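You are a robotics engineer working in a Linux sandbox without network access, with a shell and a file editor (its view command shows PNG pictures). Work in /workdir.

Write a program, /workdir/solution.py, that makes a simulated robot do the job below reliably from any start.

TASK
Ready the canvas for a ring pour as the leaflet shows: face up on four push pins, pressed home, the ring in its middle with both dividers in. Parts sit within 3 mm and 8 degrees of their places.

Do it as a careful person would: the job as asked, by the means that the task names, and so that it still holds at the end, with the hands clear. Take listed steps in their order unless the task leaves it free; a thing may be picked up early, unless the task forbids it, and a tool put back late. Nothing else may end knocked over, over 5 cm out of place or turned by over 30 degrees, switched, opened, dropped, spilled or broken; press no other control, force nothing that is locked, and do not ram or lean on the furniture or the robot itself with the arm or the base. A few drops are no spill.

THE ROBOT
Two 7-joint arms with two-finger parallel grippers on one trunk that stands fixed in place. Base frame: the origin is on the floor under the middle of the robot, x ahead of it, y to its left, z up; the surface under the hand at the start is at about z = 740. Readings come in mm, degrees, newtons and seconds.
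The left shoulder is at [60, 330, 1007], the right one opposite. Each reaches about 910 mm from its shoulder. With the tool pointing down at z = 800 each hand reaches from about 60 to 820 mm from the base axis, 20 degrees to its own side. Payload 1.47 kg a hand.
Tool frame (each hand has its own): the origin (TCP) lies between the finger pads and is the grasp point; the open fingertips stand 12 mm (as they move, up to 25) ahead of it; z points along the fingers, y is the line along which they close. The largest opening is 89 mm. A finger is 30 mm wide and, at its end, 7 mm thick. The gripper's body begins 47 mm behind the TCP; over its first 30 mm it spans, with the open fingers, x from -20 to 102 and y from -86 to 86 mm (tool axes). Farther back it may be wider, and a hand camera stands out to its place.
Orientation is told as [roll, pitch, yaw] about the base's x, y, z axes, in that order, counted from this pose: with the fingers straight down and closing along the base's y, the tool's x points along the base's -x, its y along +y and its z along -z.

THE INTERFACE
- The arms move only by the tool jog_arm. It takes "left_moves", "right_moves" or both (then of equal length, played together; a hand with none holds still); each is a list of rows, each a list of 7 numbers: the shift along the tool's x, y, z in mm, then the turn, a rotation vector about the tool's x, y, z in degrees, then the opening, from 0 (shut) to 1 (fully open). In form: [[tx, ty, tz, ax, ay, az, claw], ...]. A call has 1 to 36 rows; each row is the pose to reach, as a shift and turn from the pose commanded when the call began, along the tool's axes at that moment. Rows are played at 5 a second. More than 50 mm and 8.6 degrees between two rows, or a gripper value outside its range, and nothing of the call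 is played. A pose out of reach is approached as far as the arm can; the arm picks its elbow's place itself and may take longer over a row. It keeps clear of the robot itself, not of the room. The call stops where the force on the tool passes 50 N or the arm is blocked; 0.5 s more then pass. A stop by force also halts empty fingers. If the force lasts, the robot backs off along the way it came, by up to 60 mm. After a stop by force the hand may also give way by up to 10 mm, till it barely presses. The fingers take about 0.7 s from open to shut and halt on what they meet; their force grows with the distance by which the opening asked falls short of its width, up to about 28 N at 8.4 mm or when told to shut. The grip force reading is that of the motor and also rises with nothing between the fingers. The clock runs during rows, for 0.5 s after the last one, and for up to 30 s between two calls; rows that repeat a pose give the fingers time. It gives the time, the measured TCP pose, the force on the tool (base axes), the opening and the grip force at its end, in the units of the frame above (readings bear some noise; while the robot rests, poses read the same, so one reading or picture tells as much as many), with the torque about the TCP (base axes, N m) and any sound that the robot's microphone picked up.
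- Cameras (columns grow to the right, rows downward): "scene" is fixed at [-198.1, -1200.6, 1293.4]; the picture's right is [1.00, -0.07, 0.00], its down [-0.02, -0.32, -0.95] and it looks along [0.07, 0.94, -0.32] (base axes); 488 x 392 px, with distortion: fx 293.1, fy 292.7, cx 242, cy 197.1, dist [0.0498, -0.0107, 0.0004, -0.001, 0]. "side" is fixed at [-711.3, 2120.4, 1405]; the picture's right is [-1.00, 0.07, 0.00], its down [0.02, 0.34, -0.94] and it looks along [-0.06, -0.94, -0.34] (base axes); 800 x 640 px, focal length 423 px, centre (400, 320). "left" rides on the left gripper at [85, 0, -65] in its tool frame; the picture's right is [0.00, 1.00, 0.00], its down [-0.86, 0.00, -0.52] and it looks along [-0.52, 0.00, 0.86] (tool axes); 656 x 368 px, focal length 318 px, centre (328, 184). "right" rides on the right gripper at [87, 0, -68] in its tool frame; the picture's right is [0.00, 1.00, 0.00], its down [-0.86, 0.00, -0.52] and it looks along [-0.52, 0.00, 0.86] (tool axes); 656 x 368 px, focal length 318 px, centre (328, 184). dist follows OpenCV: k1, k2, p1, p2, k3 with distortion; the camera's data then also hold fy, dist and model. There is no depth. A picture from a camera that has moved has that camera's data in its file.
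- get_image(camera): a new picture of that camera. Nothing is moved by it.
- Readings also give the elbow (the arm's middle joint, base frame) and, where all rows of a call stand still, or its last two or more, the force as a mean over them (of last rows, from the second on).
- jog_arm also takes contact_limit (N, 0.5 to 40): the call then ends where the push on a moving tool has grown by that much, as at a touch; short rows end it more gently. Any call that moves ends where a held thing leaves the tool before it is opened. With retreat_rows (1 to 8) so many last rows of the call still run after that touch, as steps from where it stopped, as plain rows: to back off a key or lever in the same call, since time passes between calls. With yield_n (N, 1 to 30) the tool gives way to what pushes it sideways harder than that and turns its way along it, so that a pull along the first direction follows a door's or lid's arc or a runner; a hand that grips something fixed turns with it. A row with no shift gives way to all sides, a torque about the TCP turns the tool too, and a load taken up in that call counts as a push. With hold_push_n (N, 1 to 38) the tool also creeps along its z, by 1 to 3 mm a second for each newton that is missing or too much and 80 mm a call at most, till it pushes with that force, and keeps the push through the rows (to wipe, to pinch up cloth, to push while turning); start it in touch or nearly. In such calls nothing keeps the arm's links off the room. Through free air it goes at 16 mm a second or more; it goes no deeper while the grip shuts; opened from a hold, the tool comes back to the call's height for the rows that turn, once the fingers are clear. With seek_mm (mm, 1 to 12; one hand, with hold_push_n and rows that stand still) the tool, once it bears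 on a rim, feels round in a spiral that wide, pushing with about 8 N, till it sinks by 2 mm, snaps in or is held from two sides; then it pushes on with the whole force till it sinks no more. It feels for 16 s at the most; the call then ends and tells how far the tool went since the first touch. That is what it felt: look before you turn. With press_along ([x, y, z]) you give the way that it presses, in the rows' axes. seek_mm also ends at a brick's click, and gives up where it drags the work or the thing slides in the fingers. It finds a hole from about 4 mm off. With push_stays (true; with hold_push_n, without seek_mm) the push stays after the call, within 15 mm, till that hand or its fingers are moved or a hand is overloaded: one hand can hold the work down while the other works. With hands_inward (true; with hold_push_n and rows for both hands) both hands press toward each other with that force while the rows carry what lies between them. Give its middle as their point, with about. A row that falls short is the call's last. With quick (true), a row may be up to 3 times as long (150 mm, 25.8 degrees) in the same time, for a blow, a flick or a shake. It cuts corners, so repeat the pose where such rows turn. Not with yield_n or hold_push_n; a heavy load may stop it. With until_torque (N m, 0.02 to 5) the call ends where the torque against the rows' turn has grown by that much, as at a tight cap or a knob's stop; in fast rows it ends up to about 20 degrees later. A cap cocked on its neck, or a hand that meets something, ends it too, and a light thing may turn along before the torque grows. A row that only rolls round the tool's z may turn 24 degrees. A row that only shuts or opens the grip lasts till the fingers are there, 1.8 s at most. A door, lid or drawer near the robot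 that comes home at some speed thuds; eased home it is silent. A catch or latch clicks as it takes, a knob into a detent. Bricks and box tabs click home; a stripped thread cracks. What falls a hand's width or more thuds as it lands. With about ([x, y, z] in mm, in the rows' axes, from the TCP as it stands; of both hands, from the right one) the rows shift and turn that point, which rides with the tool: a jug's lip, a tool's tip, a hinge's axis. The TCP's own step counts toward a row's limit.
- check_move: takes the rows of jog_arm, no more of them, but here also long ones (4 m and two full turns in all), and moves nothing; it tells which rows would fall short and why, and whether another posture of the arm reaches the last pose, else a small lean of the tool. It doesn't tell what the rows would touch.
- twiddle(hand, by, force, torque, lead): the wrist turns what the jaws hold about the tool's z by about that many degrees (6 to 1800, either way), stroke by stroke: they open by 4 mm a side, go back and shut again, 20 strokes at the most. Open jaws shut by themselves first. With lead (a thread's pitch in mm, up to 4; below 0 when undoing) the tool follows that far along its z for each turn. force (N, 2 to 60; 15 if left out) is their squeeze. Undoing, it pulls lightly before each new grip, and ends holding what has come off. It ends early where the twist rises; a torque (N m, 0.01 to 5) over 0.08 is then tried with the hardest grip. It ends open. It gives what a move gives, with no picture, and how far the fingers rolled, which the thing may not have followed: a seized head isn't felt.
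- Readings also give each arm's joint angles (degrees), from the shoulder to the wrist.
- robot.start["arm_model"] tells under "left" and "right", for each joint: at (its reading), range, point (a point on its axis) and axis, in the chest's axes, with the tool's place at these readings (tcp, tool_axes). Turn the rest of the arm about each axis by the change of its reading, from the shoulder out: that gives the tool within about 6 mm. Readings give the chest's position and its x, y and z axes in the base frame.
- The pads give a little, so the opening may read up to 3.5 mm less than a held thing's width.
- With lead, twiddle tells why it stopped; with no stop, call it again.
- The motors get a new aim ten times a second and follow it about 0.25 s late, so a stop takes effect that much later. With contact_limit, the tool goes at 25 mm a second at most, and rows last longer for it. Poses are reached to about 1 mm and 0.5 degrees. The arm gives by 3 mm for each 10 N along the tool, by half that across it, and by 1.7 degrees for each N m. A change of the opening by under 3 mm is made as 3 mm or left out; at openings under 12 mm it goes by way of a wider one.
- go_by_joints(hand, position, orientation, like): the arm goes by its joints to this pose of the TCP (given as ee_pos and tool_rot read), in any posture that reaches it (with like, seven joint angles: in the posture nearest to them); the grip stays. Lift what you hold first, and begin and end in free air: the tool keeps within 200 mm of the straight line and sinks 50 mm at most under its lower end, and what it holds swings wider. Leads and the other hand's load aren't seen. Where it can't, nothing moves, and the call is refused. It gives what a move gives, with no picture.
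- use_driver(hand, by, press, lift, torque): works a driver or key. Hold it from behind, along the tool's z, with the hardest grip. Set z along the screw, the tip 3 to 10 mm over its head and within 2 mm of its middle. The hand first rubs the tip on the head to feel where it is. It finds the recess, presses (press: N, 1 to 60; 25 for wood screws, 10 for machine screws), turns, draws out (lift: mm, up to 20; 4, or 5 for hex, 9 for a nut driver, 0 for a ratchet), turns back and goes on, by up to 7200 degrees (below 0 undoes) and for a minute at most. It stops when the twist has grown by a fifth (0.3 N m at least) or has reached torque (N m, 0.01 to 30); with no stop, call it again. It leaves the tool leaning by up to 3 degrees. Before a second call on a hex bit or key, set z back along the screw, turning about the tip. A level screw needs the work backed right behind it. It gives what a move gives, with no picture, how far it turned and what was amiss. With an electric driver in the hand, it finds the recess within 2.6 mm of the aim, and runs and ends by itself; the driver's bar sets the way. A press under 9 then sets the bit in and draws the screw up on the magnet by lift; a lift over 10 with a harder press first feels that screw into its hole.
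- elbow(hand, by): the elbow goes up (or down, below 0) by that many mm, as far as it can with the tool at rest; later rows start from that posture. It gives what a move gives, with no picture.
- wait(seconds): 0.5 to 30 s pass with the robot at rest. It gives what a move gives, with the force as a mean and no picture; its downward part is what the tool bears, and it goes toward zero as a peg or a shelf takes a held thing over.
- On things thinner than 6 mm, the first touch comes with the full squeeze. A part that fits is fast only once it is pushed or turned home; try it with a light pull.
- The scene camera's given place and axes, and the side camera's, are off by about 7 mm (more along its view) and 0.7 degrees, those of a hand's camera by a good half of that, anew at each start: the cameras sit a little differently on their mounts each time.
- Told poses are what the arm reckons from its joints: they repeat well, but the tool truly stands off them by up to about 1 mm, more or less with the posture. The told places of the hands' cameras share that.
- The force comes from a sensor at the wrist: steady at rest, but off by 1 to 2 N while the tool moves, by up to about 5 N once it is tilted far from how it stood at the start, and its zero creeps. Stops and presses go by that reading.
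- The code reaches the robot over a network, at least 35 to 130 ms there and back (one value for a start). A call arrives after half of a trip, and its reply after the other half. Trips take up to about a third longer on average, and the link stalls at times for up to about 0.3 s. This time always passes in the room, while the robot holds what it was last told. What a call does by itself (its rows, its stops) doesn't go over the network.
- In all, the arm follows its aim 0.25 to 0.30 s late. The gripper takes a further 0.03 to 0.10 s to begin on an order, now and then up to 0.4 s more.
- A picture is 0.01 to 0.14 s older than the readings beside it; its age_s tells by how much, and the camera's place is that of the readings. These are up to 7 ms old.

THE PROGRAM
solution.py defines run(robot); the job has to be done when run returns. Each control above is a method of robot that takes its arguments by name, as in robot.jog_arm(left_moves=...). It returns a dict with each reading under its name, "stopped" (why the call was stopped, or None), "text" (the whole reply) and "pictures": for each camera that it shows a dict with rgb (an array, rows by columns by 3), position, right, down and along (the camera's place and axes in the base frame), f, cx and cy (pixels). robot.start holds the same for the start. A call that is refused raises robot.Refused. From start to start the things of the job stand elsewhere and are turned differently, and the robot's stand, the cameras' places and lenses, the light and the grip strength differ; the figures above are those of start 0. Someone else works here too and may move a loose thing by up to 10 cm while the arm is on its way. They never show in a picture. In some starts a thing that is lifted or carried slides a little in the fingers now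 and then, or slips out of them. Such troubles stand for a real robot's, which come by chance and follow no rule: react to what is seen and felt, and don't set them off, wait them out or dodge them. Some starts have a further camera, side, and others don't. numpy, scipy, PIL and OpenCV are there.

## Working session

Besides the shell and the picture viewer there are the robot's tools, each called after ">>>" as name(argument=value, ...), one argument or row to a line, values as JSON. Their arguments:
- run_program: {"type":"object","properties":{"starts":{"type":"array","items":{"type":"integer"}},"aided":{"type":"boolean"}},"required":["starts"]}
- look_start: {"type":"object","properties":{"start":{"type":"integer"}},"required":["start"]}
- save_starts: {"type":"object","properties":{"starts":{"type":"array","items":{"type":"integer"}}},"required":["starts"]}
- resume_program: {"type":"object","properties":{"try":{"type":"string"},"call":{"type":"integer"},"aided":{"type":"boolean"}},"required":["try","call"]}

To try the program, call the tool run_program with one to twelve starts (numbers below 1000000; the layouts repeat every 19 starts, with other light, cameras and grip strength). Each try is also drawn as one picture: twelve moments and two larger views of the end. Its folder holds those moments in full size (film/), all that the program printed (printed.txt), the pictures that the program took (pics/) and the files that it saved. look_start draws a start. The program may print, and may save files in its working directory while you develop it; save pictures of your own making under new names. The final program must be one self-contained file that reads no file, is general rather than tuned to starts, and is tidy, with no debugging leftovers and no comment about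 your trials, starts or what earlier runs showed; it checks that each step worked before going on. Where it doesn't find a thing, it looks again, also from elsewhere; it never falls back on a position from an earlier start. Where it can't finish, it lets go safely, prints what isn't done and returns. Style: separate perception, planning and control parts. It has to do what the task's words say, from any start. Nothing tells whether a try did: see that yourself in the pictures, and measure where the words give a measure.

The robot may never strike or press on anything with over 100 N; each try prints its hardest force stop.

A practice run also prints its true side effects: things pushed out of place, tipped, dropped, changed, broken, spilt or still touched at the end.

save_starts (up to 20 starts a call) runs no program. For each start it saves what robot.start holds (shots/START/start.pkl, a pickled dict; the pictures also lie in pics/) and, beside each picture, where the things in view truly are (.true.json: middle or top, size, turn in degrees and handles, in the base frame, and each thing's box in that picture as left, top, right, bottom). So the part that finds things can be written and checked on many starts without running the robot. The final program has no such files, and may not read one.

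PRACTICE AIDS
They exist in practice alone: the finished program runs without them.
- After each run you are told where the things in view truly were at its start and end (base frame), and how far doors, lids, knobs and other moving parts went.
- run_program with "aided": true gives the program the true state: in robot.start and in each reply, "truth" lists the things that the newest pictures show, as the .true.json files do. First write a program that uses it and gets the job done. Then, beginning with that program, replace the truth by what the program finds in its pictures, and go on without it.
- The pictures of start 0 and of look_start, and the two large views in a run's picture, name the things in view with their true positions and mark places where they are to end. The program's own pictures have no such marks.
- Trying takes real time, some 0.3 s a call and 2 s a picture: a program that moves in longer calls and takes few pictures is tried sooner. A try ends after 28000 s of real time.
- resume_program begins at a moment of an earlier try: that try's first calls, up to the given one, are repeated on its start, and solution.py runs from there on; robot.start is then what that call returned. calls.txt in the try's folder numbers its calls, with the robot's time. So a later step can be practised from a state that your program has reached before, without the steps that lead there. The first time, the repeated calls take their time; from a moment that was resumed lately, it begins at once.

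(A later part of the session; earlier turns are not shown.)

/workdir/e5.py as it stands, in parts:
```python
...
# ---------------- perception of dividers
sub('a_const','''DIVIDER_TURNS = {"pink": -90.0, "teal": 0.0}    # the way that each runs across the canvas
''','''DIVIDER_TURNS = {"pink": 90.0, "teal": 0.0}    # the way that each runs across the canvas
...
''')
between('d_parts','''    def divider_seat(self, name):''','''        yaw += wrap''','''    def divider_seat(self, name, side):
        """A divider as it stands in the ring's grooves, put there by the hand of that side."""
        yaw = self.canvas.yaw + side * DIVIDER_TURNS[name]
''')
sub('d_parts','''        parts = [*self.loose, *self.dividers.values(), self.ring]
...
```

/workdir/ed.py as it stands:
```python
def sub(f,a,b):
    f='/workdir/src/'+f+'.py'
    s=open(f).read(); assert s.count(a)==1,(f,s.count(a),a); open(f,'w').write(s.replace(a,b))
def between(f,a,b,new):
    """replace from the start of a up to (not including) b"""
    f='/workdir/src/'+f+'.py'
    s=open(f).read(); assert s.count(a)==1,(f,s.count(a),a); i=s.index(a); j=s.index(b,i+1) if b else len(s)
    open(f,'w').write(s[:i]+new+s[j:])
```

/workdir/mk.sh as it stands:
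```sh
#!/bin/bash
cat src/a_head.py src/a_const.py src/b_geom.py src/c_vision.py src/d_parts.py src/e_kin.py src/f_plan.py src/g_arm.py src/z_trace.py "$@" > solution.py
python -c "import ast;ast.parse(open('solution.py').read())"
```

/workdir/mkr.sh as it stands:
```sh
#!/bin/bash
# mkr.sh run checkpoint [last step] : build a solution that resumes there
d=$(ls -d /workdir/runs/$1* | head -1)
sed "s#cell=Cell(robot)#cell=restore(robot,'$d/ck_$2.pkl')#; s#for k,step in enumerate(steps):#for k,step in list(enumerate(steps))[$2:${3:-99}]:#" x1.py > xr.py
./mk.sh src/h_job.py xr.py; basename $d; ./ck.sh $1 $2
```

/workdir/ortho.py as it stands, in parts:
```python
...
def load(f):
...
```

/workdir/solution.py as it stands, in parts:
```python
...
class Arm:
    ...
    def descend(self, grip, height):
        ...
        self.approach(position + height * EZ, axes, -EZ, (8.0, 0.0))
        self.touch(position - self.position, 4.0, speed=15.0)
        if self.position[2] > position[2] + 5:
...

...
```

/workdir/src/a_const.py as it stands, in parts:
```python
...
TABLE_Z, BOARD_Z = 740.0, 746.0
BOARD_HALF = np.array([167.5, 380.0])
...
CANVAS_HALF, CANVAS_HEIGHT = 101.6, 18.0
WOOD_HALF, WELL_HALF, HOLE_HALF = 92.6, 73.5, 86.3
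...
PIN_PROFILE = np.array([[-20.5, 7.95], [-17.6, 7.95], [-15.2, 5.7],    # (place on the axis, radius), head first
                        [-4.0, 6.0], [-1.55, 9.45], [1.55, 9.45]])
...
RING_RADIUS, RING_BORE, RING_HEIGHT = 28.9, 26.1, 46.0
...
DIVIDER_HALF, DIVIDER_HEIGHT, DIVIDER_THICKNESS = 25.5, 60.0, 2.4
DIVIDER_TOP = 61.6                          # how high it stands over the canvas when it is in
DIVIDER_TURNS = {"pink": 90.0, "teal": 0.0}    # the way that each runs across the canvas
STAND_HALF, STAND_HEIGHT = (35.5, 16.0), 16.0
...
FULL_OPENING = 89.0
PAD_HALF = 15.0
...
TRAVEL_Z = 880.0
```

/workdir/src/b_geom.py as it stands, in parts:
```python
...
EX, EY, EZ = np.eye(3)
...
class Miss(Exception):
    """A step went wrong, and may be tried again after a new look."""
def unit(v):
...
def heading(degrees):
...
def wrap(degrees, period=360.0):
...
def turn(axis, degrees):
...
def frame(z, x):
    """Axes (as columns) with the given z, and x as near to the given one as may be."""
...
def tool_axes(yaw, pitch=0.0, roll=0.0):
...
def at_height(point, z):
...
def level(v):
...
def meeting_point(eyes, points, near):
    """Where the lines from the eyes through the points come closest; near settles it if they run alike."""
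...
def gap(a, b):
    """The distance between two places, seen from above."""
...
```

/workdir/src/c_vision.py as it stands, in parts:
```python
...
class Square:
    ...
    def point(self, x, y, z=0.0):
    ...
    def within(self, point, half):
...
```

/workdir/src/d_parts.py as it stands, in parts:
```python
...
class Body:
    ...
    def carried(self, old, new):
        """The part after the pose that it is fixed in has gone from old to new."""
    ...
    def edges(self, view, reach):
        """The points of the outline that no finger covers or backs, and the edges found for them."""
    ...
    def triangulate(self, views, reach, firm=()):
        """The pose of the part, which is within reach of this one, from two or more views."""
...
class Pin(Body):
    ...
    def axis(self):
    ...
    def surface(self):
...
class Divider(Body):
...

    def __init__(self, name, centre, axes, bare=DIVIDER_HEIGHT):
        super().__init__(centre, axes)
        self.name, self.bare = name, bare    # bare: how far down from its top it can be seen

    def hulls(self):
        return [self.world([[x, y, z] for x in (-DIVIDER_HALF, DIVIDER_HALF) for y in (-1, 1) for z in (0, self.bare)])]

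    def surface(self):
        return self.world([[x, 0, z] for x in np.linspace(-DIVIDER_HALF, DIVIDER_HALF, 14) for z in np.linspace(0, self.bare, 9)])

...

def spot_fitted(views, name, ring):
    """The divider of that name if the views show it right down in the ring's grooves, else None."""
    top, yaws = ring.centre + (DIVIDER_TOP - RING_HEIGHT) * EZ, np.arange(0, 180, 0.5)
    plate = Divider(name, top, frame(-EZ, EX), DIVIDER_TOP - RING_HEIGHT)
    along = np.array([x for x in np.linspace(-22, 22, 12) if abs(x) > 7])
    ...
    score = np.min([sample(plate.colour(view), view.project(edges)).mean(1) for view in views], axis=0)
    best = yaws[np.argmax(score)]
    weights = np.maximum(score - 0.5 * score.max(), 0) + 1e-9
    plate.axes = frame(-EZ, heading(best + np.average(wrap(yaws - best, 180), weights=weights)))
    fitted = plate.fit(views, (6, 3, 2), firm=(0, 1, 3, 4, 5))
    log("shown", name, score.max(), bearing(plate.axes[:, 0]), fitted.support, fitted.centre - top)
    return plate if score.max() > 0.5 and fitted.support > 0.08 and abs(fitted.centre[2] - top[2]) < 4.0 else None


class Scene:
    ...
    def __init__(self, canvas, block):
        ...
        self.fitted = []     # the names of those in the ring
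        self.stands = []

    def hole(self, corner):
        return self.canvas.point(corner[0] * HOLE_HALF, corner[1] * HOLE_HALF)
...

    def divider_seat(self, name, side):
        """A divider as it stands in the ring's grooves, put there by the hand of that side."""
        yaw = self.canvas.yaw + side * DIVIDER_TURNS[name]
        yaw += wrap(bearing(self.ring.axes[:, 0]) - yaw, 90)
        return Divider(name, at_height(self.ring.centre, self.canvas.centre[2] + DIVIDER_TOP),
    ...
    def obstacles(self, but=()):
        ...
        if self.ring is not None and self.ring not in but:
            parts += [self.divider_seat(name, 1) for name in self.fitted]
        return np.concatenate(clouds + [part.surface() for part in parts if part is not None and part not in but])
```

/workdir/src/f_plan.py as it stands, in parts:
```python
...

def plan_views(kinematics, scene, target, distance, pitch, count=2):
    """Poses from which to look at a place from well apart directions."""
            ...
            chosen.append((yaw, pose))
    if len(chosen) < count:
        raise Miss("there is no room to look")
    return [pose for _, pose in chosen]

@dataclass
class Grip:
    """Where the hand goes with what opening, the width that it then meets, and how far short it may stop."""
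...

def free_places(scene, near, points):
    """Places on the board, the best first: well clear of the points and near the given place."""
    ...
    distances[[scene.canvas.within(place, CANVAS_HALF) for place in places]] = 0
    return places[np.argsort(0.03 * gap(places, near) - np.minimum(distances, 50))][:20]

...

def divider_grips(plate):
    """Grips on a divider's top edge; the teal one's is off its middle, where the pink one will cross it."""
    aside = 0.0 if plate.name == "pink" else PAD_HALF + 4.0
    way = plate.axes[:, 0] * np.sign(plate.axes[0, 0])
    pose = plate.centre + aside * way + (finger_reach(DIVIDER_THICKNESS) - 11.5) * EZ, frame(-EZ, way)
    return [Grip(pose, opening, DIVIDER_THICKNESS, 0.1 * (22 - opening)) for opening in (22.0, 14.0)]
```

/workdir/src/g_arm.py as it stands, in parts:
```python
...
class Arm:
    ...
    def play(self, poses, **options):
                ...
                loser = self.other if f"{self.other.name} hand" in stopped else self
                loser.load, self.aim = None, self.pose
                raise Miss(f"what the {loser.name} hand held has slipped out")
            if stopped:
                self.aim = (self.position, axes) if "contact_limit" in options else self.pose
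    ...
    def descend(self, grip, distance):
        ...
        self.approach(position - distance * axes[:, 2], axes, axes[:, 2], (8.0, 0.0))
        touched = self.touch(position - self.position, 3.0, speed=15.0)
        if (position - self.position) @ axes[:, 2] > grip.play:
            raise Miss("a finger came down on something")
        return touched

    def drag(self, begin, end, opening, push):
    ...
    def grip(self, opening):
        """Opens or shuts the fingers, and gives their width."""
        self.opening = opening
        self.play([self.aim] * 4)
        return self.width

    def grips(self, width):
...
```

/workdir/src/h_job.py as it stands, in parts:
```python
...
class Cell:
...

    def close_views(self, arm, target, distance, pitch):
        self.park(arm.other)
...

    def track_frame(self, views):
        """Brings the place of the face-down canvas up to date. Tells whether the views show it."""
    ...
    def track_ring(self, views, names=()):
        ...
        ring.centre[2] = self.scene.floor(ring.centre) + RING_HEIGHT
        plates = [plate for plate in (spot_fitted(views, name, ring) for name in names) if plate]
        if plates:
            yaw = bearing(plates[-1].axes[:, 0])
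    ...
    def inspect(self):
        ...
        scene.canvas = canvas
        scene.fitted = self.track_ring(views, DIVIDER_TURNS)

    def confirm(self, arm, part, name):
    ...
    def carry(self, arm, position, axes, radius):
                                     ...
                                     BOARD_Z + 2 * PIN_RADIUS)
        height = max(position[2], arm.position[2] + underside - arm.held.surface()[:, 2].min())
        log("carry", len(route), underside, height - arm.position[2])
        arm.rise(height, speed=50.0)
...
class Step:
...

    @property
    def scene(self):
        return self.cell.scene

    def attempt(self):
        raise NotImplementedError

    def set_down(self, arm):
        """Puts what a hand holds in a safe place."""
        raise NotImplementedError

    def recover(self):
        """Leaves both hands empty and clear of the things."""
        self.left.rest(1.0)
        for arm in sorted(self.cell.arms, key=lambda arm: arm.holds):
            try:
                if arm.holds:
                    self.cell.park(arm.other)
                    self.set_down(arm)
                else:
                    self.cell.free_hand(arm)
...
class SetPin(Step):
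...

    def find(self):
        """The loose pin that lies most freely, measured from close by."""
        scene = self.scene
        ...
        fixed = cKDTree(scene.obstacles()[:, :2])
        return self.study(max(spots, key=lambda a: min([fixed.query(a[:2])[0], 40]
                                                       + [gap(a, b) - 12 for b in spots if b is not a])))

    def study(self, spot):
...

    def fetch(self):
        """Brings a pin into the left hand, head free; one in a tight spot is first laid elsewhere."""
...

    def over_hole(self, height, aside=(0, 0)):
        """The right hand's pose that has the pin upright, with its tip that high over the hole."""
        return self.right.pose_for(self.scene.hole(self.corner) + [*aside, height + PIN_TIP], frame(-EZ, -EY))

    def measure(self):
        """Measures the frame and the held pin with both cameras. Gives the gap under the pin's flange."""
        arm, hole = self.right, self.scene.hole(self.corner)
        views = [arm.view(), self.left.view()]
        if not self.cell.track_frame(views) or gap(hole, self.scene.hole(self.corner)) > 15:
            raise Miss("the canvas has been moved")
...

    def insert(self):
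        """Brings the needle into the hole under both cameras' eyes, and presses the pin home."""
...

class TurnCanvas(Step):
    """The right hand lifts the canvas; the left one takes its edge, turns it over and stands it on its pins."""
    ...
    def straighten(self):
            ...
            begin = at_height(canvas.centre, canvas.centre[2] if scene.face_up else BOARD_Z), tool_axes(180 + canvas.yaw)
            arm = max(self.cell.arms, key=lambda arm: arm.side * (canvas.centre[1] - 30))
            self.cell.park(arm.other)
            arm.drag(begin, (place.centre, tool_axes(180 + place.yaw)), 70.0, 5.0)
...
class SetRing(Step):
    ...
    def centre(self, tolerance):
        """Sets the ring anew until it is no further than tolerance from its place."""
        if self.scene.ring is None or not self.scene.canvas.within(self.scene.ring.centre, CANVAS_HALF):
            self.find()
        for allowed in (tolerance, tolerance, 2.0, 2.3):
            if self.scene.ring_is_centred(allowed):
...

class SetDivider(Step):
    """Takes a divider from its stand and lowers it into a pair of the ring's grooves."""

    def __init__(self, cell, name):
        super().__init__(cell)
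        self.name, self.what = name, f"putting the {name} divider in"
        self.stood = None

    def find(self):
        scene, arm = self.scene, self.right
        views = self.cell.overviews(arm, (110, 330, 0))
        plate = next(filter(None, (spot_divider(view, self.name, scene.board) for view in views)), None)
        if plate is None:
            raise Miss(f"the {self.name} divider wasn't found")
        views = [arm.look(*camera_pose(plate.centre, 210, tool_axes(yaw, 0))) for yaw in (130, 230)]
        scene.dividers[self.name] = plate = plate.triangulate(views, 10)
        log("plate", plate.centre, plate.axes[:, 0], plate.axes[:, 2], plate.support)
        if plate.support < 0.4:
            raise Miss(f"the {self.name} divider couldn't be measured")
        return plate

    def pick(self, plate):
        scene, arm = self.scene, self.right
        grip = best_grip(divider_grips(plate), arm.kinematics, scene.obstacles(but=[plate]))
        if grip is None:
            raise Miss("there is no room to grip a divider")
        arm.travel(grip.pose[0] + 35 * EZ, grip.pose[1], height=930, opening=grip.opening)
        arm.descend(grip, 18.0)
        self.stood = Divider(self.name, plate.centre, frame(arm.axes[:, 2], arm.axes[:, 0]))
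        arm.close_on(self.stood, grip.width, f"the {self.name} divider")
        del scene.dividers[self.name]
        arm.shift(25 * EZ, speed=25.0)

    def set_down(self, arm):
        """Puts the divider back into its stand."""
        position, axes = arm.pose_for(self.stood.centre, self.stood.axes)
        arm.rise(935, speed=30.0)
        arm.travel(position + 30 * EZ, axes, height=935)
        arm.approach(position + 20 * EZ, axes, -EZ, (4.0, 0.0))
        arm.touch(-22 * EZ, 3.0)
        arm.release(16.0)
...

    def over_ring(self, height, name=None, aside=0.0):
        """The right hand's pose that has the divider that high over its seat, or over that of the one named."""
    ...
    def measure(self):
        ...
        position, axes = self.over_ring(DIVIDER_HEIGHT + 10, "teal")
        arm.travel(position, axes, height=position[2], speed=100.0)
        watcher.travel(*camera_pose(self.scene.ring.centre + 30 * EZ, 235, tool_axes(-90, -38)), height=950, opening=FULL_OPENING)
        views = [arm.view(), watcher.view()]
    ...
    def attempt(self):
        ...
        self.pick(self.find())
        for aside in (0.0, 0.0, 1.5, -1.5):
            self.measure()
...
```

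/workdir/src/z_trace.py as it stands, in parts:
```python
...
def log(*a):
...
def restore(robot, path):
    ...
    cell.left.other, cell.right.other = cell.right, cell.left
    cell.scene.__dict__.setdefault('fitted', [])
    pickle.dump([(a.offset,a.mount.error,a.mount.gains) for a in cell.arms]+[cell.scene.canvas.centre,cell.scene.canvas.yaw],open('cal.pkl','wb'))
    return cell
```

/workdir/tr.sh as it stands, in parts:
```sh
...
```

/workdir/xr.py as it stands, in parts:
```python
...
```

View /workdir/v/a.png

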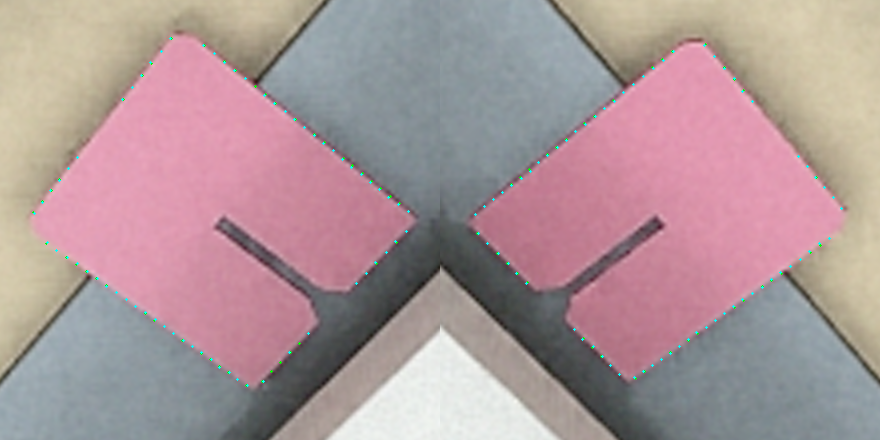

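```bash
cd /workdir && cat > e6.py <<'E'
from ed import *
sub('a_const','{"pink": 90.0,','{"pink": -90.0,')
between('d_parts','''    def divider_seat(self, name, side):''','''        yaw += wrap''','''    def divider_seat(self, name):
        """A divider as it stands in the ring's grooves."""
        yaw = self.canvas.yaw + DIVIDER_TURNS[name]
''')
sub('d_parts','self.divider_seat(name, 1)','self.divider_seat(name)')
sub('d_parts','''        self.stands = []
''','''        self.stands = []
        self.checked = False    # whether the ring on the canvas has been seen since anything went wrong
''')
sub('d_parts','''    def __init__(self, name, centre, axes, bare=DIVIDER_HEIGHT):
        super().__init__(centre, axes)
        self.name, self.bare = name, bare    # bare: how far down from its top it can be seen
''','''    def __init__(self, name, centre, axes, bare=DIVIDER_HEIGHT):
        super().__init__(centre, axes)
        self.name, self.bare = name, bare    # bare: how far down from its top it can be seen

    @property
    def face(self):
        """The direction of its upper face."""
        return self.axes[:, 1] * np.sign(self.axes[2, 1] + 1e-9)
''')
between('f_plan','def divider_grips(',None,'''def divider_grips(plate):
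    """Grips on the faces at a divider's top; the teal one's is off its middle, where the pink one will cross it."""
    down = -EZ if plate.axes[2, 2] < -0.995 else plate.axes[:, 2]
    if down[2] > -0.5:
        return []
    aside, back = 0.0 if plate.name == "pink" else PAD_HALF + 4.0, finger_reach(DIVIDER_THICKNESS) - 11.5
    return [Grip((plate.centre + aside * way - back * down, frame(down, way)), opening, DIVIDER_THICKNESS,
                 0.1 * (22 - opening) - 3 * way[0], play=4.0)
            for way in (plate.axes[:, 0], -plate.axes[:, 0]) for opening in (22.0, 14.0)]


def pinching_grips(plate, turns=(0,)):
    """Poses just over a lying divider, from which the fingers go down round its edges.

    turns: by how much the tool's x is turned from the plate's z. Unturned, the top is left free for the other hand.
    """
    grips = []
    for angle in turns if plate.bare == DIVIDER_HEIGHT and plate.face[2] > 0.4 else ():
        axes = frame(-plate.face, turn(plate.face, angle) @ plate.axes[:, 2])
        width = DIVIDER_HEIGHT if angle % 180 else 2 * DIVIDER_HALF
        grips += [Grip((plate.middle + along * axes[:, 0] + (finger_reach(width) + 2.5) * plate.face, axes),
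                       width + spare, width, 0.1 * abs(along - 8 * (angle == 0)) + 0.3 * (9 - spare))
                  for along in (8, 2, 15, 24) + (-8, -15, -24) * (angle != 0) for spare in (9.0, 5.0)]
    return grips


def divider_laying_pose(arm, picker, scene):
    """A pose in which the arm's pinched divider lies beside the ring, ready for the picker."""
    points, best = scene.obstacles(), (-np.inf, None)
    for x, y in ((-58, 58), (-58, -58), (58, 58), (58, -58)):
        for yaw in (90, 180, 270, 0):
            axes = tool_axes(scene.canvas.yaw + yaw)
            pose = scene.canvas.point(x, y, DIVIDER_THICKNESS) - axes @ arm.load.middle, axes
            plate = arm.load.carried(Arm.HOME, pose)
            grip = best_grip(pinching_grips(plate), picker.kinematics, points)
            if grip and best_grip([Grip((pose[0] + 3 * EZ, axes), arm.width + 10, arm.width)], arm.kinematics, points):
                room = min(arm.kinematics.room(*pose), picker.kinematics.room(*grip.pose), 30)
                best = max(best, (room - 0.1 * gap(pose[0], arm.position), pose), key=lambda entry: entry[0])
    if best[1] is None:
        raise Miss("there is no room to lay a divider down")
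    return best[1]
''')
sub('f_plan','''def plan_views(''','''def plan_views(''')
sub('f_plan','''    if len(chosen) < count:
        raise Miss("there is no room to look")''','''    if len(chosen) < 2:
        raise Miss("there is no room to look")''')
sub('f_plan','''@dataclass
class Grip:''','''SLANT, UNDER = unit([0, 1, -1]), unit([0, -1, -1])    # how the right and the left fingers point as a part is passed


@dataclass
class Grip:''')
# ---------------- arm
sub('g_arm','''                loser.load, self.aim = None, self.pose
                raise Miss(f"what the {loser.name} hand held has slipped out")
''','''                if loser.load is not None:
                    loser.load, self.aim = None, self.pose
                    raise Miss(f"what the {loser.name} hand held has slipped out")
''')
sub('g_arm','''        self.play([self.aim] * 4)
        return self.width
''','''        if self.play([self.aim] * 4):
            self.play([self.aim] * 4)
''')
sub('g_arm','''"""Opens or shuts the fingers, and gives their width."""''','''"""Opens or shuts the fingers."""''')
sub('g_arm','''        touched = self.touch(position - self.position, 3.0, speed=15.0)''','''        self.touch(position - self.position, 4.0, speed=15.0)''')
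sub('g_arm','''            raise Miss("a finger came down on something")
        return touched
''','''            raise Miss("a finger came down on something")
''')
# ---------------- cell
between('h_job','    def close_views(','    def track_frame(','''    def close_views(self, arm, target, distance, pitch, count=2):
        self.park(arm.other)
        arm.rise(950 if self.scene.face_up else TRAVEL_Z)
        arm.opening = FULL_OPENING
        return [arm.look(*pose) for pose in plan_views(arm.kinematics, self.scene, target, distance, pitch, count)]

    def nearer_arm(self, place):
        return self.left if place[1] > 0 else self.right

''')
sub('h_job','''            arm = max(self.cell.arms, key=lambda arm: arm.side * (canvas.centre[1] - 30))
''','''            arm = self.cell.nearer_arm(canvas.centre)
''')
sub('h_job','''        scene.fitted = self.track_ring(views, DIVIDER_TURNS)
''','''        scene.fitted, scene.checked = self.track_ring(views, DIVIDER_TURNS), True
''')
sub('h_job','''        height = max(position[2], arm.position[2] + underside - arm.held.surface()[:, 2].min())
''','''        height = max(position[2], underside - min((arm.load.surface() @ tool.T)[:, 2].min() for tool in (begin[1], axes)))
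''')
sub('h_job','''        self.left.rest(1.0)
''','''        self.left.rest(1.0)
        if self.scene:
            self.scene.checked = False
''')
sub('h_job','''        if self.scene.ring is None or not self.scene.canvas.within(self.scene.ring.centre, CANVAS_HALF):
            self.find()
''','''        if not self.scene.checked:
            self.find()
''')
sub('h_job','''    def recover(self):
        super().recover()
        self.scene.ring = None

    def attempt(self):
        self.centre(1.3)''','''    def attempt(self):
        self.centre(1.3)''')
# ---------------- pins
between('h_job','''    def attempt(self):
        if self.corner not in''','''    def find(self):
        """The loose pin''','''    @property
    def hole(self):
        return self.scene.hole(self.corner)

    def attempt(self):
        if self.corner in self.scene.filled:
            return
        pin = self.find()
        if pin.axis[2] < -0.8 and gap(pin.along(PIN_TIP), self.hole) < 6:
            self.push_home(pin)
        else:
            self.fetch(pin)
            self.hand_over()
            self.watch()
            self.insert()
        self.scene.filled.append(self.corner)
        self.right.release(32.0)
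        self.right.shift(45 * EZ, speed=60.0)

''')
sub('h_job','''"""The loose pin that lies most freely, measured from close by."""''','''"""The loose pin that lies by the hole, else the one that lies most freely, measured from close by."""''')
sub('h_job','''        return self.study(max(spots, key=lambda a: min([fixed.query(a[:2])[0], 40]
                                                       + [gap(a, b) - 12 for b in spots if b is not a])))
''','''
        def room(spot):
            return min([fixed.query(spot[:2])[0], 40] + [gap(spot, other) - 12 for other in spots if other is not spot])

        return self.study(max(spots, key=lambda spot: (gap(spot, self.hole) < 35, room(spot))))
''')
between('h_job','    def fetch(self):','    def over_hole(','''    def nudge(self, pin):
        """Rolls a pin that can't be gripped a little way out into the open, and gives the place."""
        scene, top = self.scene, pin.middle + PIN_RADIUS * EZ
        inside = scene.canvas.within(top, WELL_HALF)
        way = level((scene.canvas.centre if inside else free_places(scene, top, scene.obstacles(but=[pin]), 0.3)[0]) - top)
        axes = easiest(self.left, [(top, frame(-EZ, sign * way)) for sign in (1, -1)])[1]
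        self.left.drag((top + 5 * way, axes), (top + 40 * way, axes), 0.0, 3.0)
        return pin.middle + 15 * way

    def fetch(self, pin):
        """Brings a pin into the left hand, head free; one in a tight spot is first laid elsewhere."""
        arm = self.left
        for _ in range(4):
            points = self.scene.obstacles(but=[pin])
            grip = best_grip(passing_grips(pin), arm.kinematics, points)
            if grip:
                log("passing grip", grip.opening, grip.cost)
                return self.pick(pin, grip)
            grip = best_grip(shifting_grips(pin), arm.kinematics, points, least=0.3)
            if grip:
                log("shifting grip", grip.opening, grip.width, grip.cost, (grip.pose[0] - pin.centre) @ pin.axes)
                self.pick(pin, grip)
            pin = self.study(self.set_down(arm) if grip else self.nudge(pin))
        raise Miss("there is no room to grip a pin")

    def hand_over(self):
        """The right hand takes the pin by its head, low over the hollow of the frame."""
        giver, taker, canvas = self.left, self.right, self.scene.canvas
        giver.take(Pin(giver.held.centre, frame(giver.held.axis, giver.axes[:, 2])))
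        self.cell.carry(giver, *giver.pose_for(canvas.centre, frame(EY, -EZ)), 45.0)
        giver.shift((canvas.centre[2] + 40 - giver.held.centre[2]) * EZ, speed=60.0)
        giver.move(*giver.pose_for(canvas.point(0, 0, 58), frame(SLANT, UNDER)), speed=60.0)
        ahead = finger_reach(2 * PIN_RADIUS)
        taker.travel(giver.held.along(PIN_HEAD - ahead - 25), frame(SLANT, UNDER), height=930, opening=32.0)
        self.cell.measure_held(giver, [giver.view(), taker.view()])
        pin = giver.held
        pads = np.concatenate(box_corners(giver.pose, gripper_boxes(giver.width)[[0, 4]]))
        depth = min(13.0, ((pads - pin.along(PIN_HEAD)) @ pin.axis).min() - 1.5)
        position, axes = pin.along(PIN_HEAD - ahead + depth), frame(pin.axis, UNDER)
        log("depth", depth, clearance((position, axes), 32.0, self.scene.obstacles()))
        if depth < 5.0 or pin.axis @ SLANT < 0.8 or clearance((position, axes), 32.0, self.scene.obstacles()) < 6:
            raise Miss("the pin has slid in the fingers")
        taker.approach(pin.along(PIN_HEAD - ahead - 3), axes, pin.axis, (12.0, 5.0, 0.0))
        taker.touch(position - taker.position, 4.0, speed=15.0)
        taker.grip(0.0)
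        if not taker.grips(2 * PIN_PROFILE[0, 1]):
            raise Miss("the right hand missed the pin's head")
        taker.take(Pin(pin.centre, axes @ turn(EZ, 0)))
        giver.release(36.0)
        giver.shift(-50 * giver.axes[:, 2], speed=80.0)

'''.replace("axes @ turn(EZ, 0)","axes"))
between('h_job','    def insert(self):','class TurnCanvas(','''    def watch(self):
        self.left.travel(*camera_pose(self.hole + 25 * EZ, 215, tool_axes(-90, -38)), opening=FULL_OPENING)

    def insert(self):
        """Brings the needle into the hole under both cameras' eyes, and presses the pin home."""
        arm = self.right
        arm.move(*self.over_hole(14), speed=60.0)
        for aside in ((0, 0), (0, 0), (1.5, 0), (-1.5, 0), (0, 1.5), (0, -1.5)):
            self.measure()
            if arm.load.axis[2] < 0.85:
                raise Miss("the pin has turned in the fingers")
            arm.approach(*self.over_hole(2.5, aside), -EZ, (7.0, 3.0, 0.0))
            log("tip off", arm.held.along(PIN_TIP) - self.hole)
            if self.press(self.over_hole(0, aside)):
                return
            arm.shift(28 * EZ, speed=30.0)
        raise Miss("the pin didn't go home")

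    def push_home(self, pin):
        """Takes a pin that stands in the hole by its head, and presses it home there."""
        arm, axes, width = self.right, frame(-EZ, -EY), 2 * PIN_PROFILE[0, 1]
        grip = Grip((pin.along(PIN_HEAD) + (finger_reach(width) - 13) * EZ, axes), 32.0, width)
        self.watch()
        arm.travel(grip.pose[0] + 30 * EZ, axes, height=930, opening=grip.opening)
        arm.descend(grip, 18.0)
        arm.close_on(Pin(pin.centre, axes), width, "a pin's head")
        self.scene.loose.remove(pin)
        if not self.press(self.over_hole(0)):
            self.insert()


''')
sub('h_job','''self.right.pose_for(self.scene.hole(self.corner) + [*aside''','''self.right.pose_for(self.hole + [*aside''')
sub('h_job','''        arm, hole = self.right, self.scene.hole(self.corner)
''','''        arm, hole = self.right, self.hole
''')
sub('h_job','''gap(hole, self.scene.hole(self.corner)) > 15''','''gap(hole, self.hole) > 15''')
sub('f_plan','''def free_places(scene, near, points):''','''def free_places(scene, near, points, nearness=0.03):''')
sub('f_plan','''np.argsort(0.03 * gap(places, near)''','''np.argsort(nearness * gap(places, near)''')
# ---------------- dividers
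between('h_job','class SetDivider(','    def over_ring(','''class SetDivider(Step):
    """Takes a divider from its stand, or from where it has fallen, and lowers it into the ring's grooves."""

    ATTEMPTS = 12

    def __init__(self, cell, name):
        super().__init__(cell)
        self.name, self.what = name, f"putting the {name} divider in"
        self.stood = None    # the divider as it was in its stand

    def patches(self, views):
        return [divider_patch(view, self.name, self.scene.board) for view in views]

    def find(self):
        """Measures the divider, wherever it is."""
        scene, arm = self.scene, self.right
        for view in self.cell.overviews(arm, (110, 330, 0, -120)):
            patch = divider_patch(view, self.name, scene.board)
            if patch.any():
                break
        else:
            raise Miss(f"the {self.name} divider wasn't found")
        plate = standing_divider(view, self.name, scene.board, patch)
        if any(gap(plate.centre, stand.centre) < 20 for stand in scene.stands):
            views = [arm.look(*camera_pose(plate.centre, 210, tool_axes(yaw, 0))) for yaw in (130, 230)]
            plate = plate.triangulate(views, 10)
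            log("plate", plate.centre, plate.axes[:, 0], plate.axes[:, 2], plate.support, plate.agreement(views, self.patches(views)))
            if plate.support > 0.6 and plate.axes[2, 2] < -0.99 and abs(plate.centre[2] - BOARD_Z - DIVIDER_HEIGHT) < 4:
                self.stood = scene.dividers[self.name] = plate
                return plate
        return self.study(patch_place(view, patch, scene.floor(patch_place(view, patch, BOARD_Z + 30)) + 15))

    def study(self, spot):
        """Measures the divider that lies or leans at about that place."""
        views = self.cell.close_views(self.cell.nearer_arm(spot), spot, 220, 5, count=3)
        seen = [(view, patch) for view, patch in zip(views, self.patches(views)) if patch.any()]
        if len(seen) < 2:
            raise Miss(f"the {self.name} divider is no longer where it was seen")
        views, patches = zip(*seen)
        middle = meeting_point([view.position for view in views], [patch_place(*pair, spot[2]) for pair in seen], spot)
        self.scene.dividers[self.name] = plate = stray_divider(views, patches, self.name, middle)
        log("stray", plate.bare, plate.middle, plate.face, plate.axes[:, 2], plate.support)
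        return plate

    def pick(self, plate, grip):
        """The right hand takes the divider by its faces, and brings it up to the ring."""
        arm, (position, axes) = self.right, grip.pose
        self.cell.park(self.left)
        arm.travel(position - 35 * axes[:, 2], axes, height=930, opening=grip.opening)
        arm.descend(grip, 18.0)
        arm.close_on(Divider(self.name, plate.centre, arm.axes), grip.width, f"the {self.name} divider")
        del self.scene.dividers[self.name]
        arm.shift(-20 * axes[:, 2], speed=25.0)
        position, axes = self.over_ring(10, "teal")
        if gap(position, arm.position) > 80:
            self.cell.carry(arm, position + 68 * level(arm.position - position), axes, DIVIDER_HALF + 8)

    def pinch(self, arm, plate, grip):
        """Takes a lying divider by its edges, with the fingertips right down on what it lies on."""
        position, axes = grip.pose
        self.cell.park(arm.other)
        arm.travel(position - 40 * axes[:, 2], axes, height=950, opening=FULL_OPENING)
        self.cell.confirm(arm, plate, f"the {self.name} divider")
        arm.descend(grip, 12.0)
        if arm.touch(8 * axes[:, 2], 2.0, speed=5.0):
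            arm.shift((finger_reach(grip.opening) - finger_reach(grip.width)) * axes[:, 2])
        arm.close_on(plate, grip.width, f"the {self.name} divider's edges")
        del self.scene.dividers[self.name]
        arm.shift(10 * EZ, speed=15.0)

    def hand_over(self):
        """The right hand takes the divider that the left one has pinched by the faces at its top."""
        giver, taker = self.left, self.right
        place, axes = self.scene.canvas.point(0, 55, 72), frame(UNDER, SLANT)
        self.cell.carry(giver, at_height(place, BOARD_Z), frame(-EZ, EY), 50.0)
        giver.rise(place[2] + 10, speed=50.0)
        giver.move(place - axes @ giver.load.middle, axes, speed=50.0)
        position, axes = min(divider_grips(giver.held), key=lambda grip: grip.cost).pose
        taker.travel(position - 35 * axes[:, 2], axes, height=950, opening=22.0)
        self.cell.measure_held(giver, [giver.view(), taker.view()])
        plate = giver.held
        if plate.axes[:, 2] @ SLANT < 0.96 or (giver.position - plate.centre) @ SLANT < PAD_HALF + 13:
            raise Miss(f"the {self.name} divider has slid in the fingers")
        grip = min(divider_grips(plate), key=lambda grip: grip.cost)
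        taker.descend(grip, 18.0)
        pinched, giver.load = giver.load, None
        try:
            taker.close_on(Divider(self.name, plate.centre, taker.axes), grip.width, f"the {self.name} divider")
        finally:
            giver.load = pinched
        giver.release(2 * DIVIDER_HALF + 16)
        giver.shift(-50 * giver.axes[:, 2], speed=60.0)

    def nudge(self, plate):
        """Slides a divider that can't be gripped downhill, or out into the open, and gives the place."""
        scene, top = self.scene, plate.middle
        if plate.face[2] < 0.97 and plate.support > 0.4:
            way = level(plate.face)
        elif scene.floor(top) == scene.canvas.centre[2] < top[2]:
            way = level(top - scene.ring.centre)
        else:
            way = level(free_places(scene, top, scene.obstacles(but=[plate]), 0.3)[0] - top)
        arm, across = self.cell.nearer_arm(top), np.cross(EZ, way)
        axes = easiest(arm, [(top, frame(-EZ, sign * across)) for sign in (1, -1)])[1]
        self.cell.park(arm.other)
        arm.drag((top + 10 * way, axes), (top + 40 * way, axes), 0.0, 3.0)
        return top + 30 * way

    def fetch(self, plate):
        """Brings the divider into the right hand; one that has fallen is passed to it by the left."""
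        for _ in range(4):
            points = np.concatenate([self.scene.obstacles(but=[plate]), self.scene.board.top(BOARD_HALF)])
            sure = plate.support > 0.4
            grip = sure and best_grip(divider_grips(plate), self.right.kinematics, points)
            if grip:
                return self.pick(plate, grip)
            grip = sure and best_grip(pinching_grips(plate), self.left.kinematics, points)
            if grip:
                self.pinch(self.left, plate, grip)
                return self.hand_over()
            for arm in self.cell.arms:
                grip = sure and best_grip(pinching_grips(plate, (0, 90, 180, 270)), arm.kinematics, points)
                if grip:
                    self.pinch(arm, plate, grip)
                    break
            plate = self.study(self.set_down(arm) if grip else self.nudge(plate))
        raise Miss(f"there is no room to grip the {self.name} divider")

    def set_down(self, arm):
        """Lays a pinched divider on the canvas, and puts one held by its faces back into its stand. Gives the place."""
        scene = self.scene
        if arm.gripped > DIVIDER_HALF:
            position, axes = divider_laying_pose(arm, self.left, scene)
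        else:
            stood = self.stood or Divider(self.name, scene.stands[0].point(0, 0, DIVIDER_HEIGHT - STAND_HEIGHT), tool_axes(180))
            position, axes = arm.pose_for(stood.centre, stood.axes)
        self.cell.carry(arm, position + 8 * EZ, axes, 45.0)
        arm.approach(position + (8 if arm.gripped > DIVIDER_HALF else 20) * EZ, axes, -EZ, (4.0, 0.0))
        arm.touch(position - 4 * EZ - arm.position, 3.0)
        place = arm.held.middle
        arm.release(arm.width + 12)
        arm.rise(930)
        return place

''')
between('h_job','''    def attempt(self):
        scene, arm = self.scene, self.right
        SetRing(''','''        for aside in (0.0, 0.0''','''    def attempt(self):
        scene, arm = self.scene, self.right
        plate = self.find()
        if plate is self.stood or (plate.axes[2, 2] < -0.98 and gap(plate.centre, scene.canvas.centre) < 15):
            SetRing(self.cell).centre(2.6)
            if self.name in scene.fitted:
                del scene.dividers[self.name]
                return
        self.fetch(plate)
''')
sub('h_job','''
    def recover(self):
        super().recover()
        self.scene.ring = None

''','''
''')
E
python e6.py && sed -n '/    def over_ring/,$p' src/h_job.py | tail -42
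```

```text
        for height in (RING_HEIGHT + 2, 36, 24, 12, -3):
            position, axes = arm.steered(*self.over_ring(height, aside=aside))
            if arm.touch(position - arm.aim[0], 3.0, speed=15.0) and arm.touch(position - arm.aim[0], 4.0):
                break
        short = arm.held.centre[2] - seat.centre[2]
        log("short", short)
        return short < 3.5

    def attempt(self):
        scene, arm = self.scene, self.right
        plate = self.find()
        if plate is self.stood or (plate.axes[2, 2] < -0.98 and gap(plate.centre, scene.canvas.centre) < 15):
            SetRing(self.cell).centre(2.6)
            if self.name in scene.fitted:
                del scene.dividers[self.name]
                return
        self.fetch(plate)
        for aside in (0.0, 0.0, 1.5, -1.5):
            self.measure()
            if self.lower(aside):
                break
            arm.rise(935, speed=30.0)
        else:
            raise Miss(f"the {self.name} divider didn't go into its grooves")
        arm.release(16.0)
        arm.shift(40 * EZ, speed=60.0)
        self.cell.inspect()
        if self.name not in scene.fitted:
            raise Miss(f"the {self.name} divider wasn't seen in its grooves")


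class CheckRing(SetRing):
    """Sets the ring right if the dividers have shifted it, and makes sure that both are in."""

    what = "checking the ring and its dividers"

    def attempt(self):
        self.centre(1.6)
        if len(self.scene.fitted) < 2:
            raise Miss("a divider isn't in its grooves")
```

```bash
cd /workdir && cat > e7.py <<'E'
from ed import *
sub('h_job','''            stood = self.stood or Divider(self.name, scene.stands[0].point(0, 0, DIVIDER_HEIGHT - STAND_HEIGHT), tool_axes(180))
''','''            free = free_places(scene, scene.board.point(0, -200), scene.obstacles())[0]
            stood = self.stood or Divider(self.name, free + DIVIDER_HEIGHT * EZ, tool_axes(180))
''')
sub('h_job','''        self.cell.carry(arm, position + 8 * EZ, axes, 45.0)
''','''        self.cell.carry(arm, position + 8 * EZ, axes, 60.0)
''')
sub('h_job','''frame(-EZ, EY), 50.0)''','''frame(-EZ, EY), 60.0)''')
sub('h_job','''        arm.travel(position, axes, height=position[2], speed=100.0)
''','''        arm.rise(position[2], speed=45.0)
        arm.move(position, axes, speed=60.0)
''')
sub('h_job','''        plates = [plate for plate in (spot_fitted(views, name, ring) for name in names) if plate]
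''','''        plates = list(filter(None, (spot_fitted(views, name, ring, self.scene.canvas) for name in names)))
''')
sub('d_parts','''def spot_fitted(views, name, ring):
    """The divider of that name if the views show it right down in the ring's grooves, else None."""
    top, yaws = ring.centre + (DIVIDER_TOP - RING_HEIGHT) * EZ, np.arange(0, 180, 0.5)
''','''def spot_fitted(views, name, ring, canvas):
    """The divider of that name if the views show it right down in its own grooves, else None."""
    top, yaws = ring.centre + (DIVIDER_TOP - RING_HEIGHT) * EZ, canvas.yaw + DIVIDER_TURNS[name] + np.arange(-15, 15.1, 0.5)
''')
sub('d_parts','''    best = yaws[np.argmax(score)]
    weights = np.maximum(score - 0.5 * score.max(), 0) + 1e-9
    plate.axes = frame(-EZ, heading(best + np.average(wrap(yaws - best, 180), weights=weights)))
''','''    plate.axes = frame(-EZ, heading(np.average(yaws, weights=np.maximum(score - 0.5 * score.max(), 0) + 1e-9)))
''')
sub('d_parts','''    return plate if score.max() > 0.5 and fitted.support > 0.08 and abs(fitted.centre[2] - top[2]) < 4.0 else None
''','''    shown = score.max() > max(0.5, 1.3 * score[[0, -1]].max())
    return plate if shown and fitted.support > 0.08 and abs(fitted.centre[2] - top[2]) < 4.0 else None
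''')
sub('d_parts','''log("shown", name, score.max(),''','''log("shown", name, score.max(), score[[0, -1]],''')
sub('z_trace','''    cell.scene.__dict__.setdefault('fitted', [])
''','''    cell.scene.__dict__.setdefault('checked', True)
    for a in cell.arms:
        if np.linalg.norm(a.aim[0]-a.position)>5: a.aim=a.pose; a.opening=a.width
''')
open('src/z_trace.py','a').write('''
class Chaos:
    def __init__(self, robot, cell, rates, budget, seed=0):
        self.r, self.cell, self.rates, self.budget = robot, cell, rates, dict.fromkeys(rates, budget)
        self.rng = np.random.default_rng([seed, int(abs(robot.start['left_ee_pos'][0]) * 10), int(abs(robot.start['right_ee_pos'][1]) * 10)])
    def __getattr__(self, k): return getattr(self.r, k)
    def jog_arm(self, **kw):
        arm = self.cell.left if 'left_moves' in kw else self.cell.right
        key = arm.name + '_moves'; rows = kw[key]
        kind = getattr(arm.load, 'name', type(arm.load).__name__)
        if self.budget.get(kind, 0) > 0 and arm.other.load is None and len(kw) == 1 and np.abs(rows[-1][:6]).max() > 0.5 and len(rows) > 2:
            hits = np.flatnonzero(self.rng.random(len(rows)) < self.rates[kind])
            if len(hits):
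                self.budget[kind] -= 1
                claw = min(1.0, (arm.width + 8) / 89)
                rows = [list(r) for r in (rows + [rows[-1]] * 3)[:hits[0] + 3]][:36]
                for r in rows[hits[0]:]: r[6] = claw
                reply = dict(self.r.jog_arm(**{key: rows}))
                reply['stopped'] = f"({arm.name} hand): the held thing left the tool"
                arm.opening = claw * 89
                log('CHAOS', kind, arm.name, reply[arm.name + '_ee_pos'], reply[arm.name + '_tool_rot'])
                return reply
        return self.r.jog_arm(**kw)
def chaos(cell, rates, budget, seed=0):
    c = Chaos(cell.left.robot, cell, rates, budget, seed)
    for a in cell.arms: a.robot = c
''')
E
python e7.py; grep -n "MISS" runs/014_start8/trace.txt | head -3; grep -B3 -m1 "^MISS" runs/014_start8/trace.txt | cut -c1-200; grep -n "CHECKPOINT" runs/014_start8/trace.txt; sed -n '600,622p' runs/014_start8/calls.txt | cut -c1-60
```

```text
153:MISS the left hand was stopped on its way
202:MISS the pin has slid in the fingers
577:MISS the right hand was stopped on its way
carry 1 772.9 26.78756524126868
  [242.7] l n3  at [246.7, 28.9, 799.6] [0.2, 0.1, -18.9] F [-0.4, 0.3, -0.1] T [-0.05, -0.06, -0.02] w 18.7 27.9 q [69, -2, -11, 152, -1, 30, -139] lag  
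  [246.1] l n29  at [270.8, 15.6, 799.9] [-0.5, 0.3, 23.5] F [-0.4, 0.0, 0.3] T [0.0, -0.07, -0.02] w 0.0 23.1 q [67, 0, -11, 148, 1, 30, -101] lag  stopped in row 15 (left hand): the held thing left 
MISS the left hand was stopped on its way
51:CHECKPOINT 1 101.0
122:CHECKPOINT 2 200.4
293:CHECKPOINT 3 426.3
392:CHECKPOINT 4 574.5
465:CHECKPOINT 5 681.7
509:CHECKPOINT 6 770.5
557:CHECKPOINT 7 837.4
600 972.7 s wait
601 972.8 s get_image
602 975.8 s jog_arm
603 976.9 s wait
604 977.0 s get_image
605 977.2 s get_image
606 979.0 s jog_arm
607 980.4 s jog_arm
608 982.2 s jog_arm
609 983.6 s jog_arm
610 984.5 s jog_arm
611 985.6 s wait
612 985.7 s get_image
613 988.0 s jog_arm
614 989.1 s wait
615 989.2 s get_image
616 991.5 s jog_arm
617 992.7 s wait
618 992.8 s get_image
619 995.9 s jog_arm
620 996.9 s wait
621 997.0 s get_image
622 998.1 s jog_arm
```

```bash
cd /workdir && ./mkr.sh 014_start8 7 && sed -i 's/^    steps=/    cell.scene.checked=False\n    steps=/' xr.py && ./mk.sh src/h_job.py xr.py && tail -12 solution.py
```

```text
014_start8
499 837.4 s wait

def run(robot):
    cell=restore(robot,'/workdir/runs/014_start8/ck_7.pkl')
    cell.scene.checked=False
    steps=[Survey(cell)]+[SetPin(cell,c) for c in Scene.CORNERS]+[TurnCanvas(cell),SetRing(cell),SetDivider(cell,"pink"),SetDivider(cell,"teal"),CheckRing(cell)]
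    for k,step in list(enumerate(steps))[7:99]:
        if k: checkpoint(cell,k)
        why=step.perform()
        if why: print('not done',step.what,why); break
    else: checkpoint(cell,len(steps))
    for a in cell.arms: cell.park(a)
    truth(robot,'')
```

>>> resume_program(
  try="014_start8",
  call=605,
  aided=true,
)

```text
start 8: the program ran to its end; ended at 1596 s after 343 calls; force stops 0; side effects: none; picture: runs/015_start8/film.png
truly, at the start (base frame, mm): primed canvas middle [414.0, -71.0, 755.0], turned -90.0 degrees; pouring ring middle [303.0, -319.0, 769.0], turned 34.0 degrees; pink divider middle [454.0, -261.0, 776.0], turned 0.0 degrees; teal divider middle [454.0, -331.0, 776.0], turned 0.0 degrees; push pin middle [450.0, 275.0, 755.0], turned 11.0 degrees; push pin middle [261.0, 25.0, 755.0], turned -88.0 degrees; push pin middle [273.0, 203.0, 755.0], turned 98.0 degrees; push pin middle [345.0, 270.0, 755.0], turned 85.0 degrees; canvas work board middle [392.0, -71.0, 751.0], turned -90.0 degrees; leaflet middle [719.0, -52.0, 873.0], turned -92.0 degrees
truly, at the end (base frame, mm): primed canvas middle [413.0, -79.0, 778.0], turned -90.0 degrees; pouring ring middle [413.0, -78.0, 810.0], turned -1.0 degrees; pink divider middle [420.0, -141.0, 788.0], turned 0.0 degrees; teal divider middle [454.0, -331.0, 776.0], turned 0.0 degrees; push pin middle [326.0, -164.0, 762.0], turned 167.0 degrees; push pin middle [499.0, -165.0, 762.0], turned 80.0 degrees; teal mailer left inner wall middle [385.0, -731.0, 741.0], turned to 0.0 degrees (shut 90.0, open 0.0); teal mailer left wall top middle [385.0, -765.0, 741.0], turned to 0.0 degrees (shut 90.0, open 0.0); teal mailer left outer wall middle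 [385.0, -800.0, 741.0], turned to -0.0 degrees (shut 90.0, open 0.0); teal mailer left front ear middle [299.0, -810.0, 741.0], turned to -0.0 degrees (shut 90.0, open 0.0)
truly, parts that move: teal mailer left inner wall turns from 90 (shut) to 0 (open) degrees: 0 at the start, 0 to 0 on the way, 0 at the end; teal mailer left wall top turns from 90 (shut) to 0 (open) degrees: 0 at the start, 0 to 0 on the way, 0 at the end; teal mailer left outer wall turns from 90 (shut) to 0 (open) degrees: -0 at the start, -0 to -0 on the way, -0 at the end; teal mailer left front ear turns from 90 (shut) to 0 (open) degrees: -0 at the start, -0 to -0 on the way, -0 at the end
MISS 1011.8 the pink divider has been moved
MISS 1063.2 the pink divider has been moved
MISS 1114.6 the pink divider has been moved
MISS 1165.9 the pink divider has been moved
MISS 1217.4 the pink divider has been moved
MISS 1269.0 the pink divider has been moved
MISS 1320.8 the pink divider has been moved
MISS 1372.3 the pink divider has been moved
MISS 1423.9 the pink divider has been moved
MISS 1477.0 the pink divider has been moved
MISS 1528.6 the pink divider has been moved
MISS 1580.1 the pink divider has been moved
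not done putting the pink divider in the pink divider has been moved
```

```bash
cd /workdir && ./tr.sh 015 | grep -v "^   TRUTH\|  stray" | head -30; ./tr.sh 015 | grep -v "^   TRUTH\|  stray" | tail -8; ./tr.sh 015 | grep "TRUTH pink" | uniq -c; ls runs/015*/pics | tr '\n' ' ' | sed 's/[0-9]*_[a-z]*.json //g' | cut -c1-400
```

```text
CHECKPOINT 7 977.3
slot 2.6103723 0.040331602
stray 60.0 [ 419.65 -141.58  787.58] [ 0.01 -0.02  1.  ] [0.   1.   0.02] 0.8609204089238535
last look 0.5901644825935364 [ 0.53 -4.72  3.48]
MISS the pink divider has been moved
slot 2.7660296 0.032337725
stray 60.0 [ 419.6  -141.6   787.43] [ 0.01 -0.01  1.  ] [0.   1.   0.01] 0.8558676884565248
last look 0.5696901679039001 [ 0.51 -4.68  3.53]
MISS the pink divider has been moved
slot 2.7322435 0.031193972
stray 60.0 [ 419.72 -141.75  787.3 ] [ 0.01 -0.02  1.  ] [0.   1.   0.02] 0.794973505429128
last look 0.5808613896369934 [ 0.5  -4.71  3.51]
MISS the pink divider has been moved
slot 2.791277 0.04118526
stray 60.0 [ 419.53 -141.7   787.6 ] [ 0.01 -0.02  1.  ] [0.   1.   0.02] 0.8145662642778795
last look 0.588935911655426 [ 0.52 -5.15  3.83]
MISS the pink divider has been moved
slot 2.7281048 0.036629975
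stray 60.0 [ 419.69 -141.78  787.36] [ 0.01 -0.02  1.  ] [0.   1.   0.02] 0.8381585892576617
last look 0.5764886736869812 [-0.01 -5.11  3.86]
MISS the pink divider has been moved
slot 2.4594817 0.0374223
stray 60.0 [ 419.57 -141.76  787.13] [ 0.01 -0.01  1.  ] [0.   1.   0.01] 0.7431396977028143
last look 0.5625948309898376 [ 0.54 -5.52  4.22]
MISS the pink divider has been moved
slot 2.597846 0.03207755
stray 60.0 [ 419.76 -141.44  787.4 ] [ 0.02 -0.01  1.  ] [0.   1.   0.01] 0.8082740496370372
last look 0.5649701952934265 [ 0.57 -5.54  4.2 ]
MISS the pink divider has been moved
slot 2.7108645 0.027720511
slot 2.6094267 0.030124247
stray 60.0 [ 419.69 -141.58  787.37] [ 0.02 -0.01  1.  ] [0.   1.   0.01] 0.7738900832337706
last look 0.5692639946937561 [ 0.59 -5.12  3.86]
MISS the pink divider has been moved
slot 2.8431232 0.026176453
stray 60.0 [ 419.77 -141.77  787.2 ] [ 0.   -0.01  1.  ] [0.   1.   0.01] 0.7845939314801161
last look 0.5736904144287109 [-0.   -5.54  4.2 ]
MISS the pink divider has been moved
     13    TRUTH pink divider [420.0, -141.0, 788.0] 0.0 90 [786.0, 789.0]
1005_scene.png 662_scene.png 666_right.png 669_right.png 672_right.png 676_right.png 682_left.png 683_scene.png 694_right.png 697_right.png 700_right.png 704_right.png 710_left.png 711_scene.png 722_right.png 725_right.png 728_right.png 732_right.png 738_left.png 739_scene.png 751_right.png 754_right.png 757_right.png 761_right.png 767_left.png 768_scene.png 779_right.png 782_right.png 785_right.p
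```

View /workdir/runs/015_start8/pics/682_left.png

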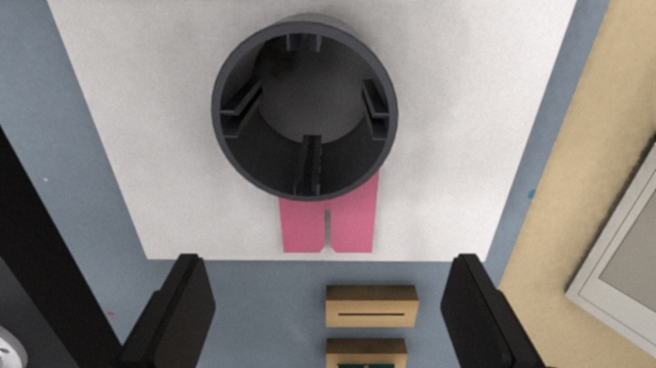

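```bash
cd /workdir && python - <<'E'
from ed import *
sub('h_job','''        arm.travel(position - 40 * axes[:, 2], axes, height=950, opening=FULL_OPENING)
        self.cell.confirm(arm, plate, f"the {self.name} divider")
''','''        arm.travel(position - 30 * axes[:, 2], axes, height=950, opening=grip.opening)
''')
E
sed -i 's/^    steps=/    Step.ATTEMPTS=SetDivider.ATTEMPTS=3\n    steps=/' xr.py; ./mk.sh src/h_job.py xr.py
```

```text
(no output)
```

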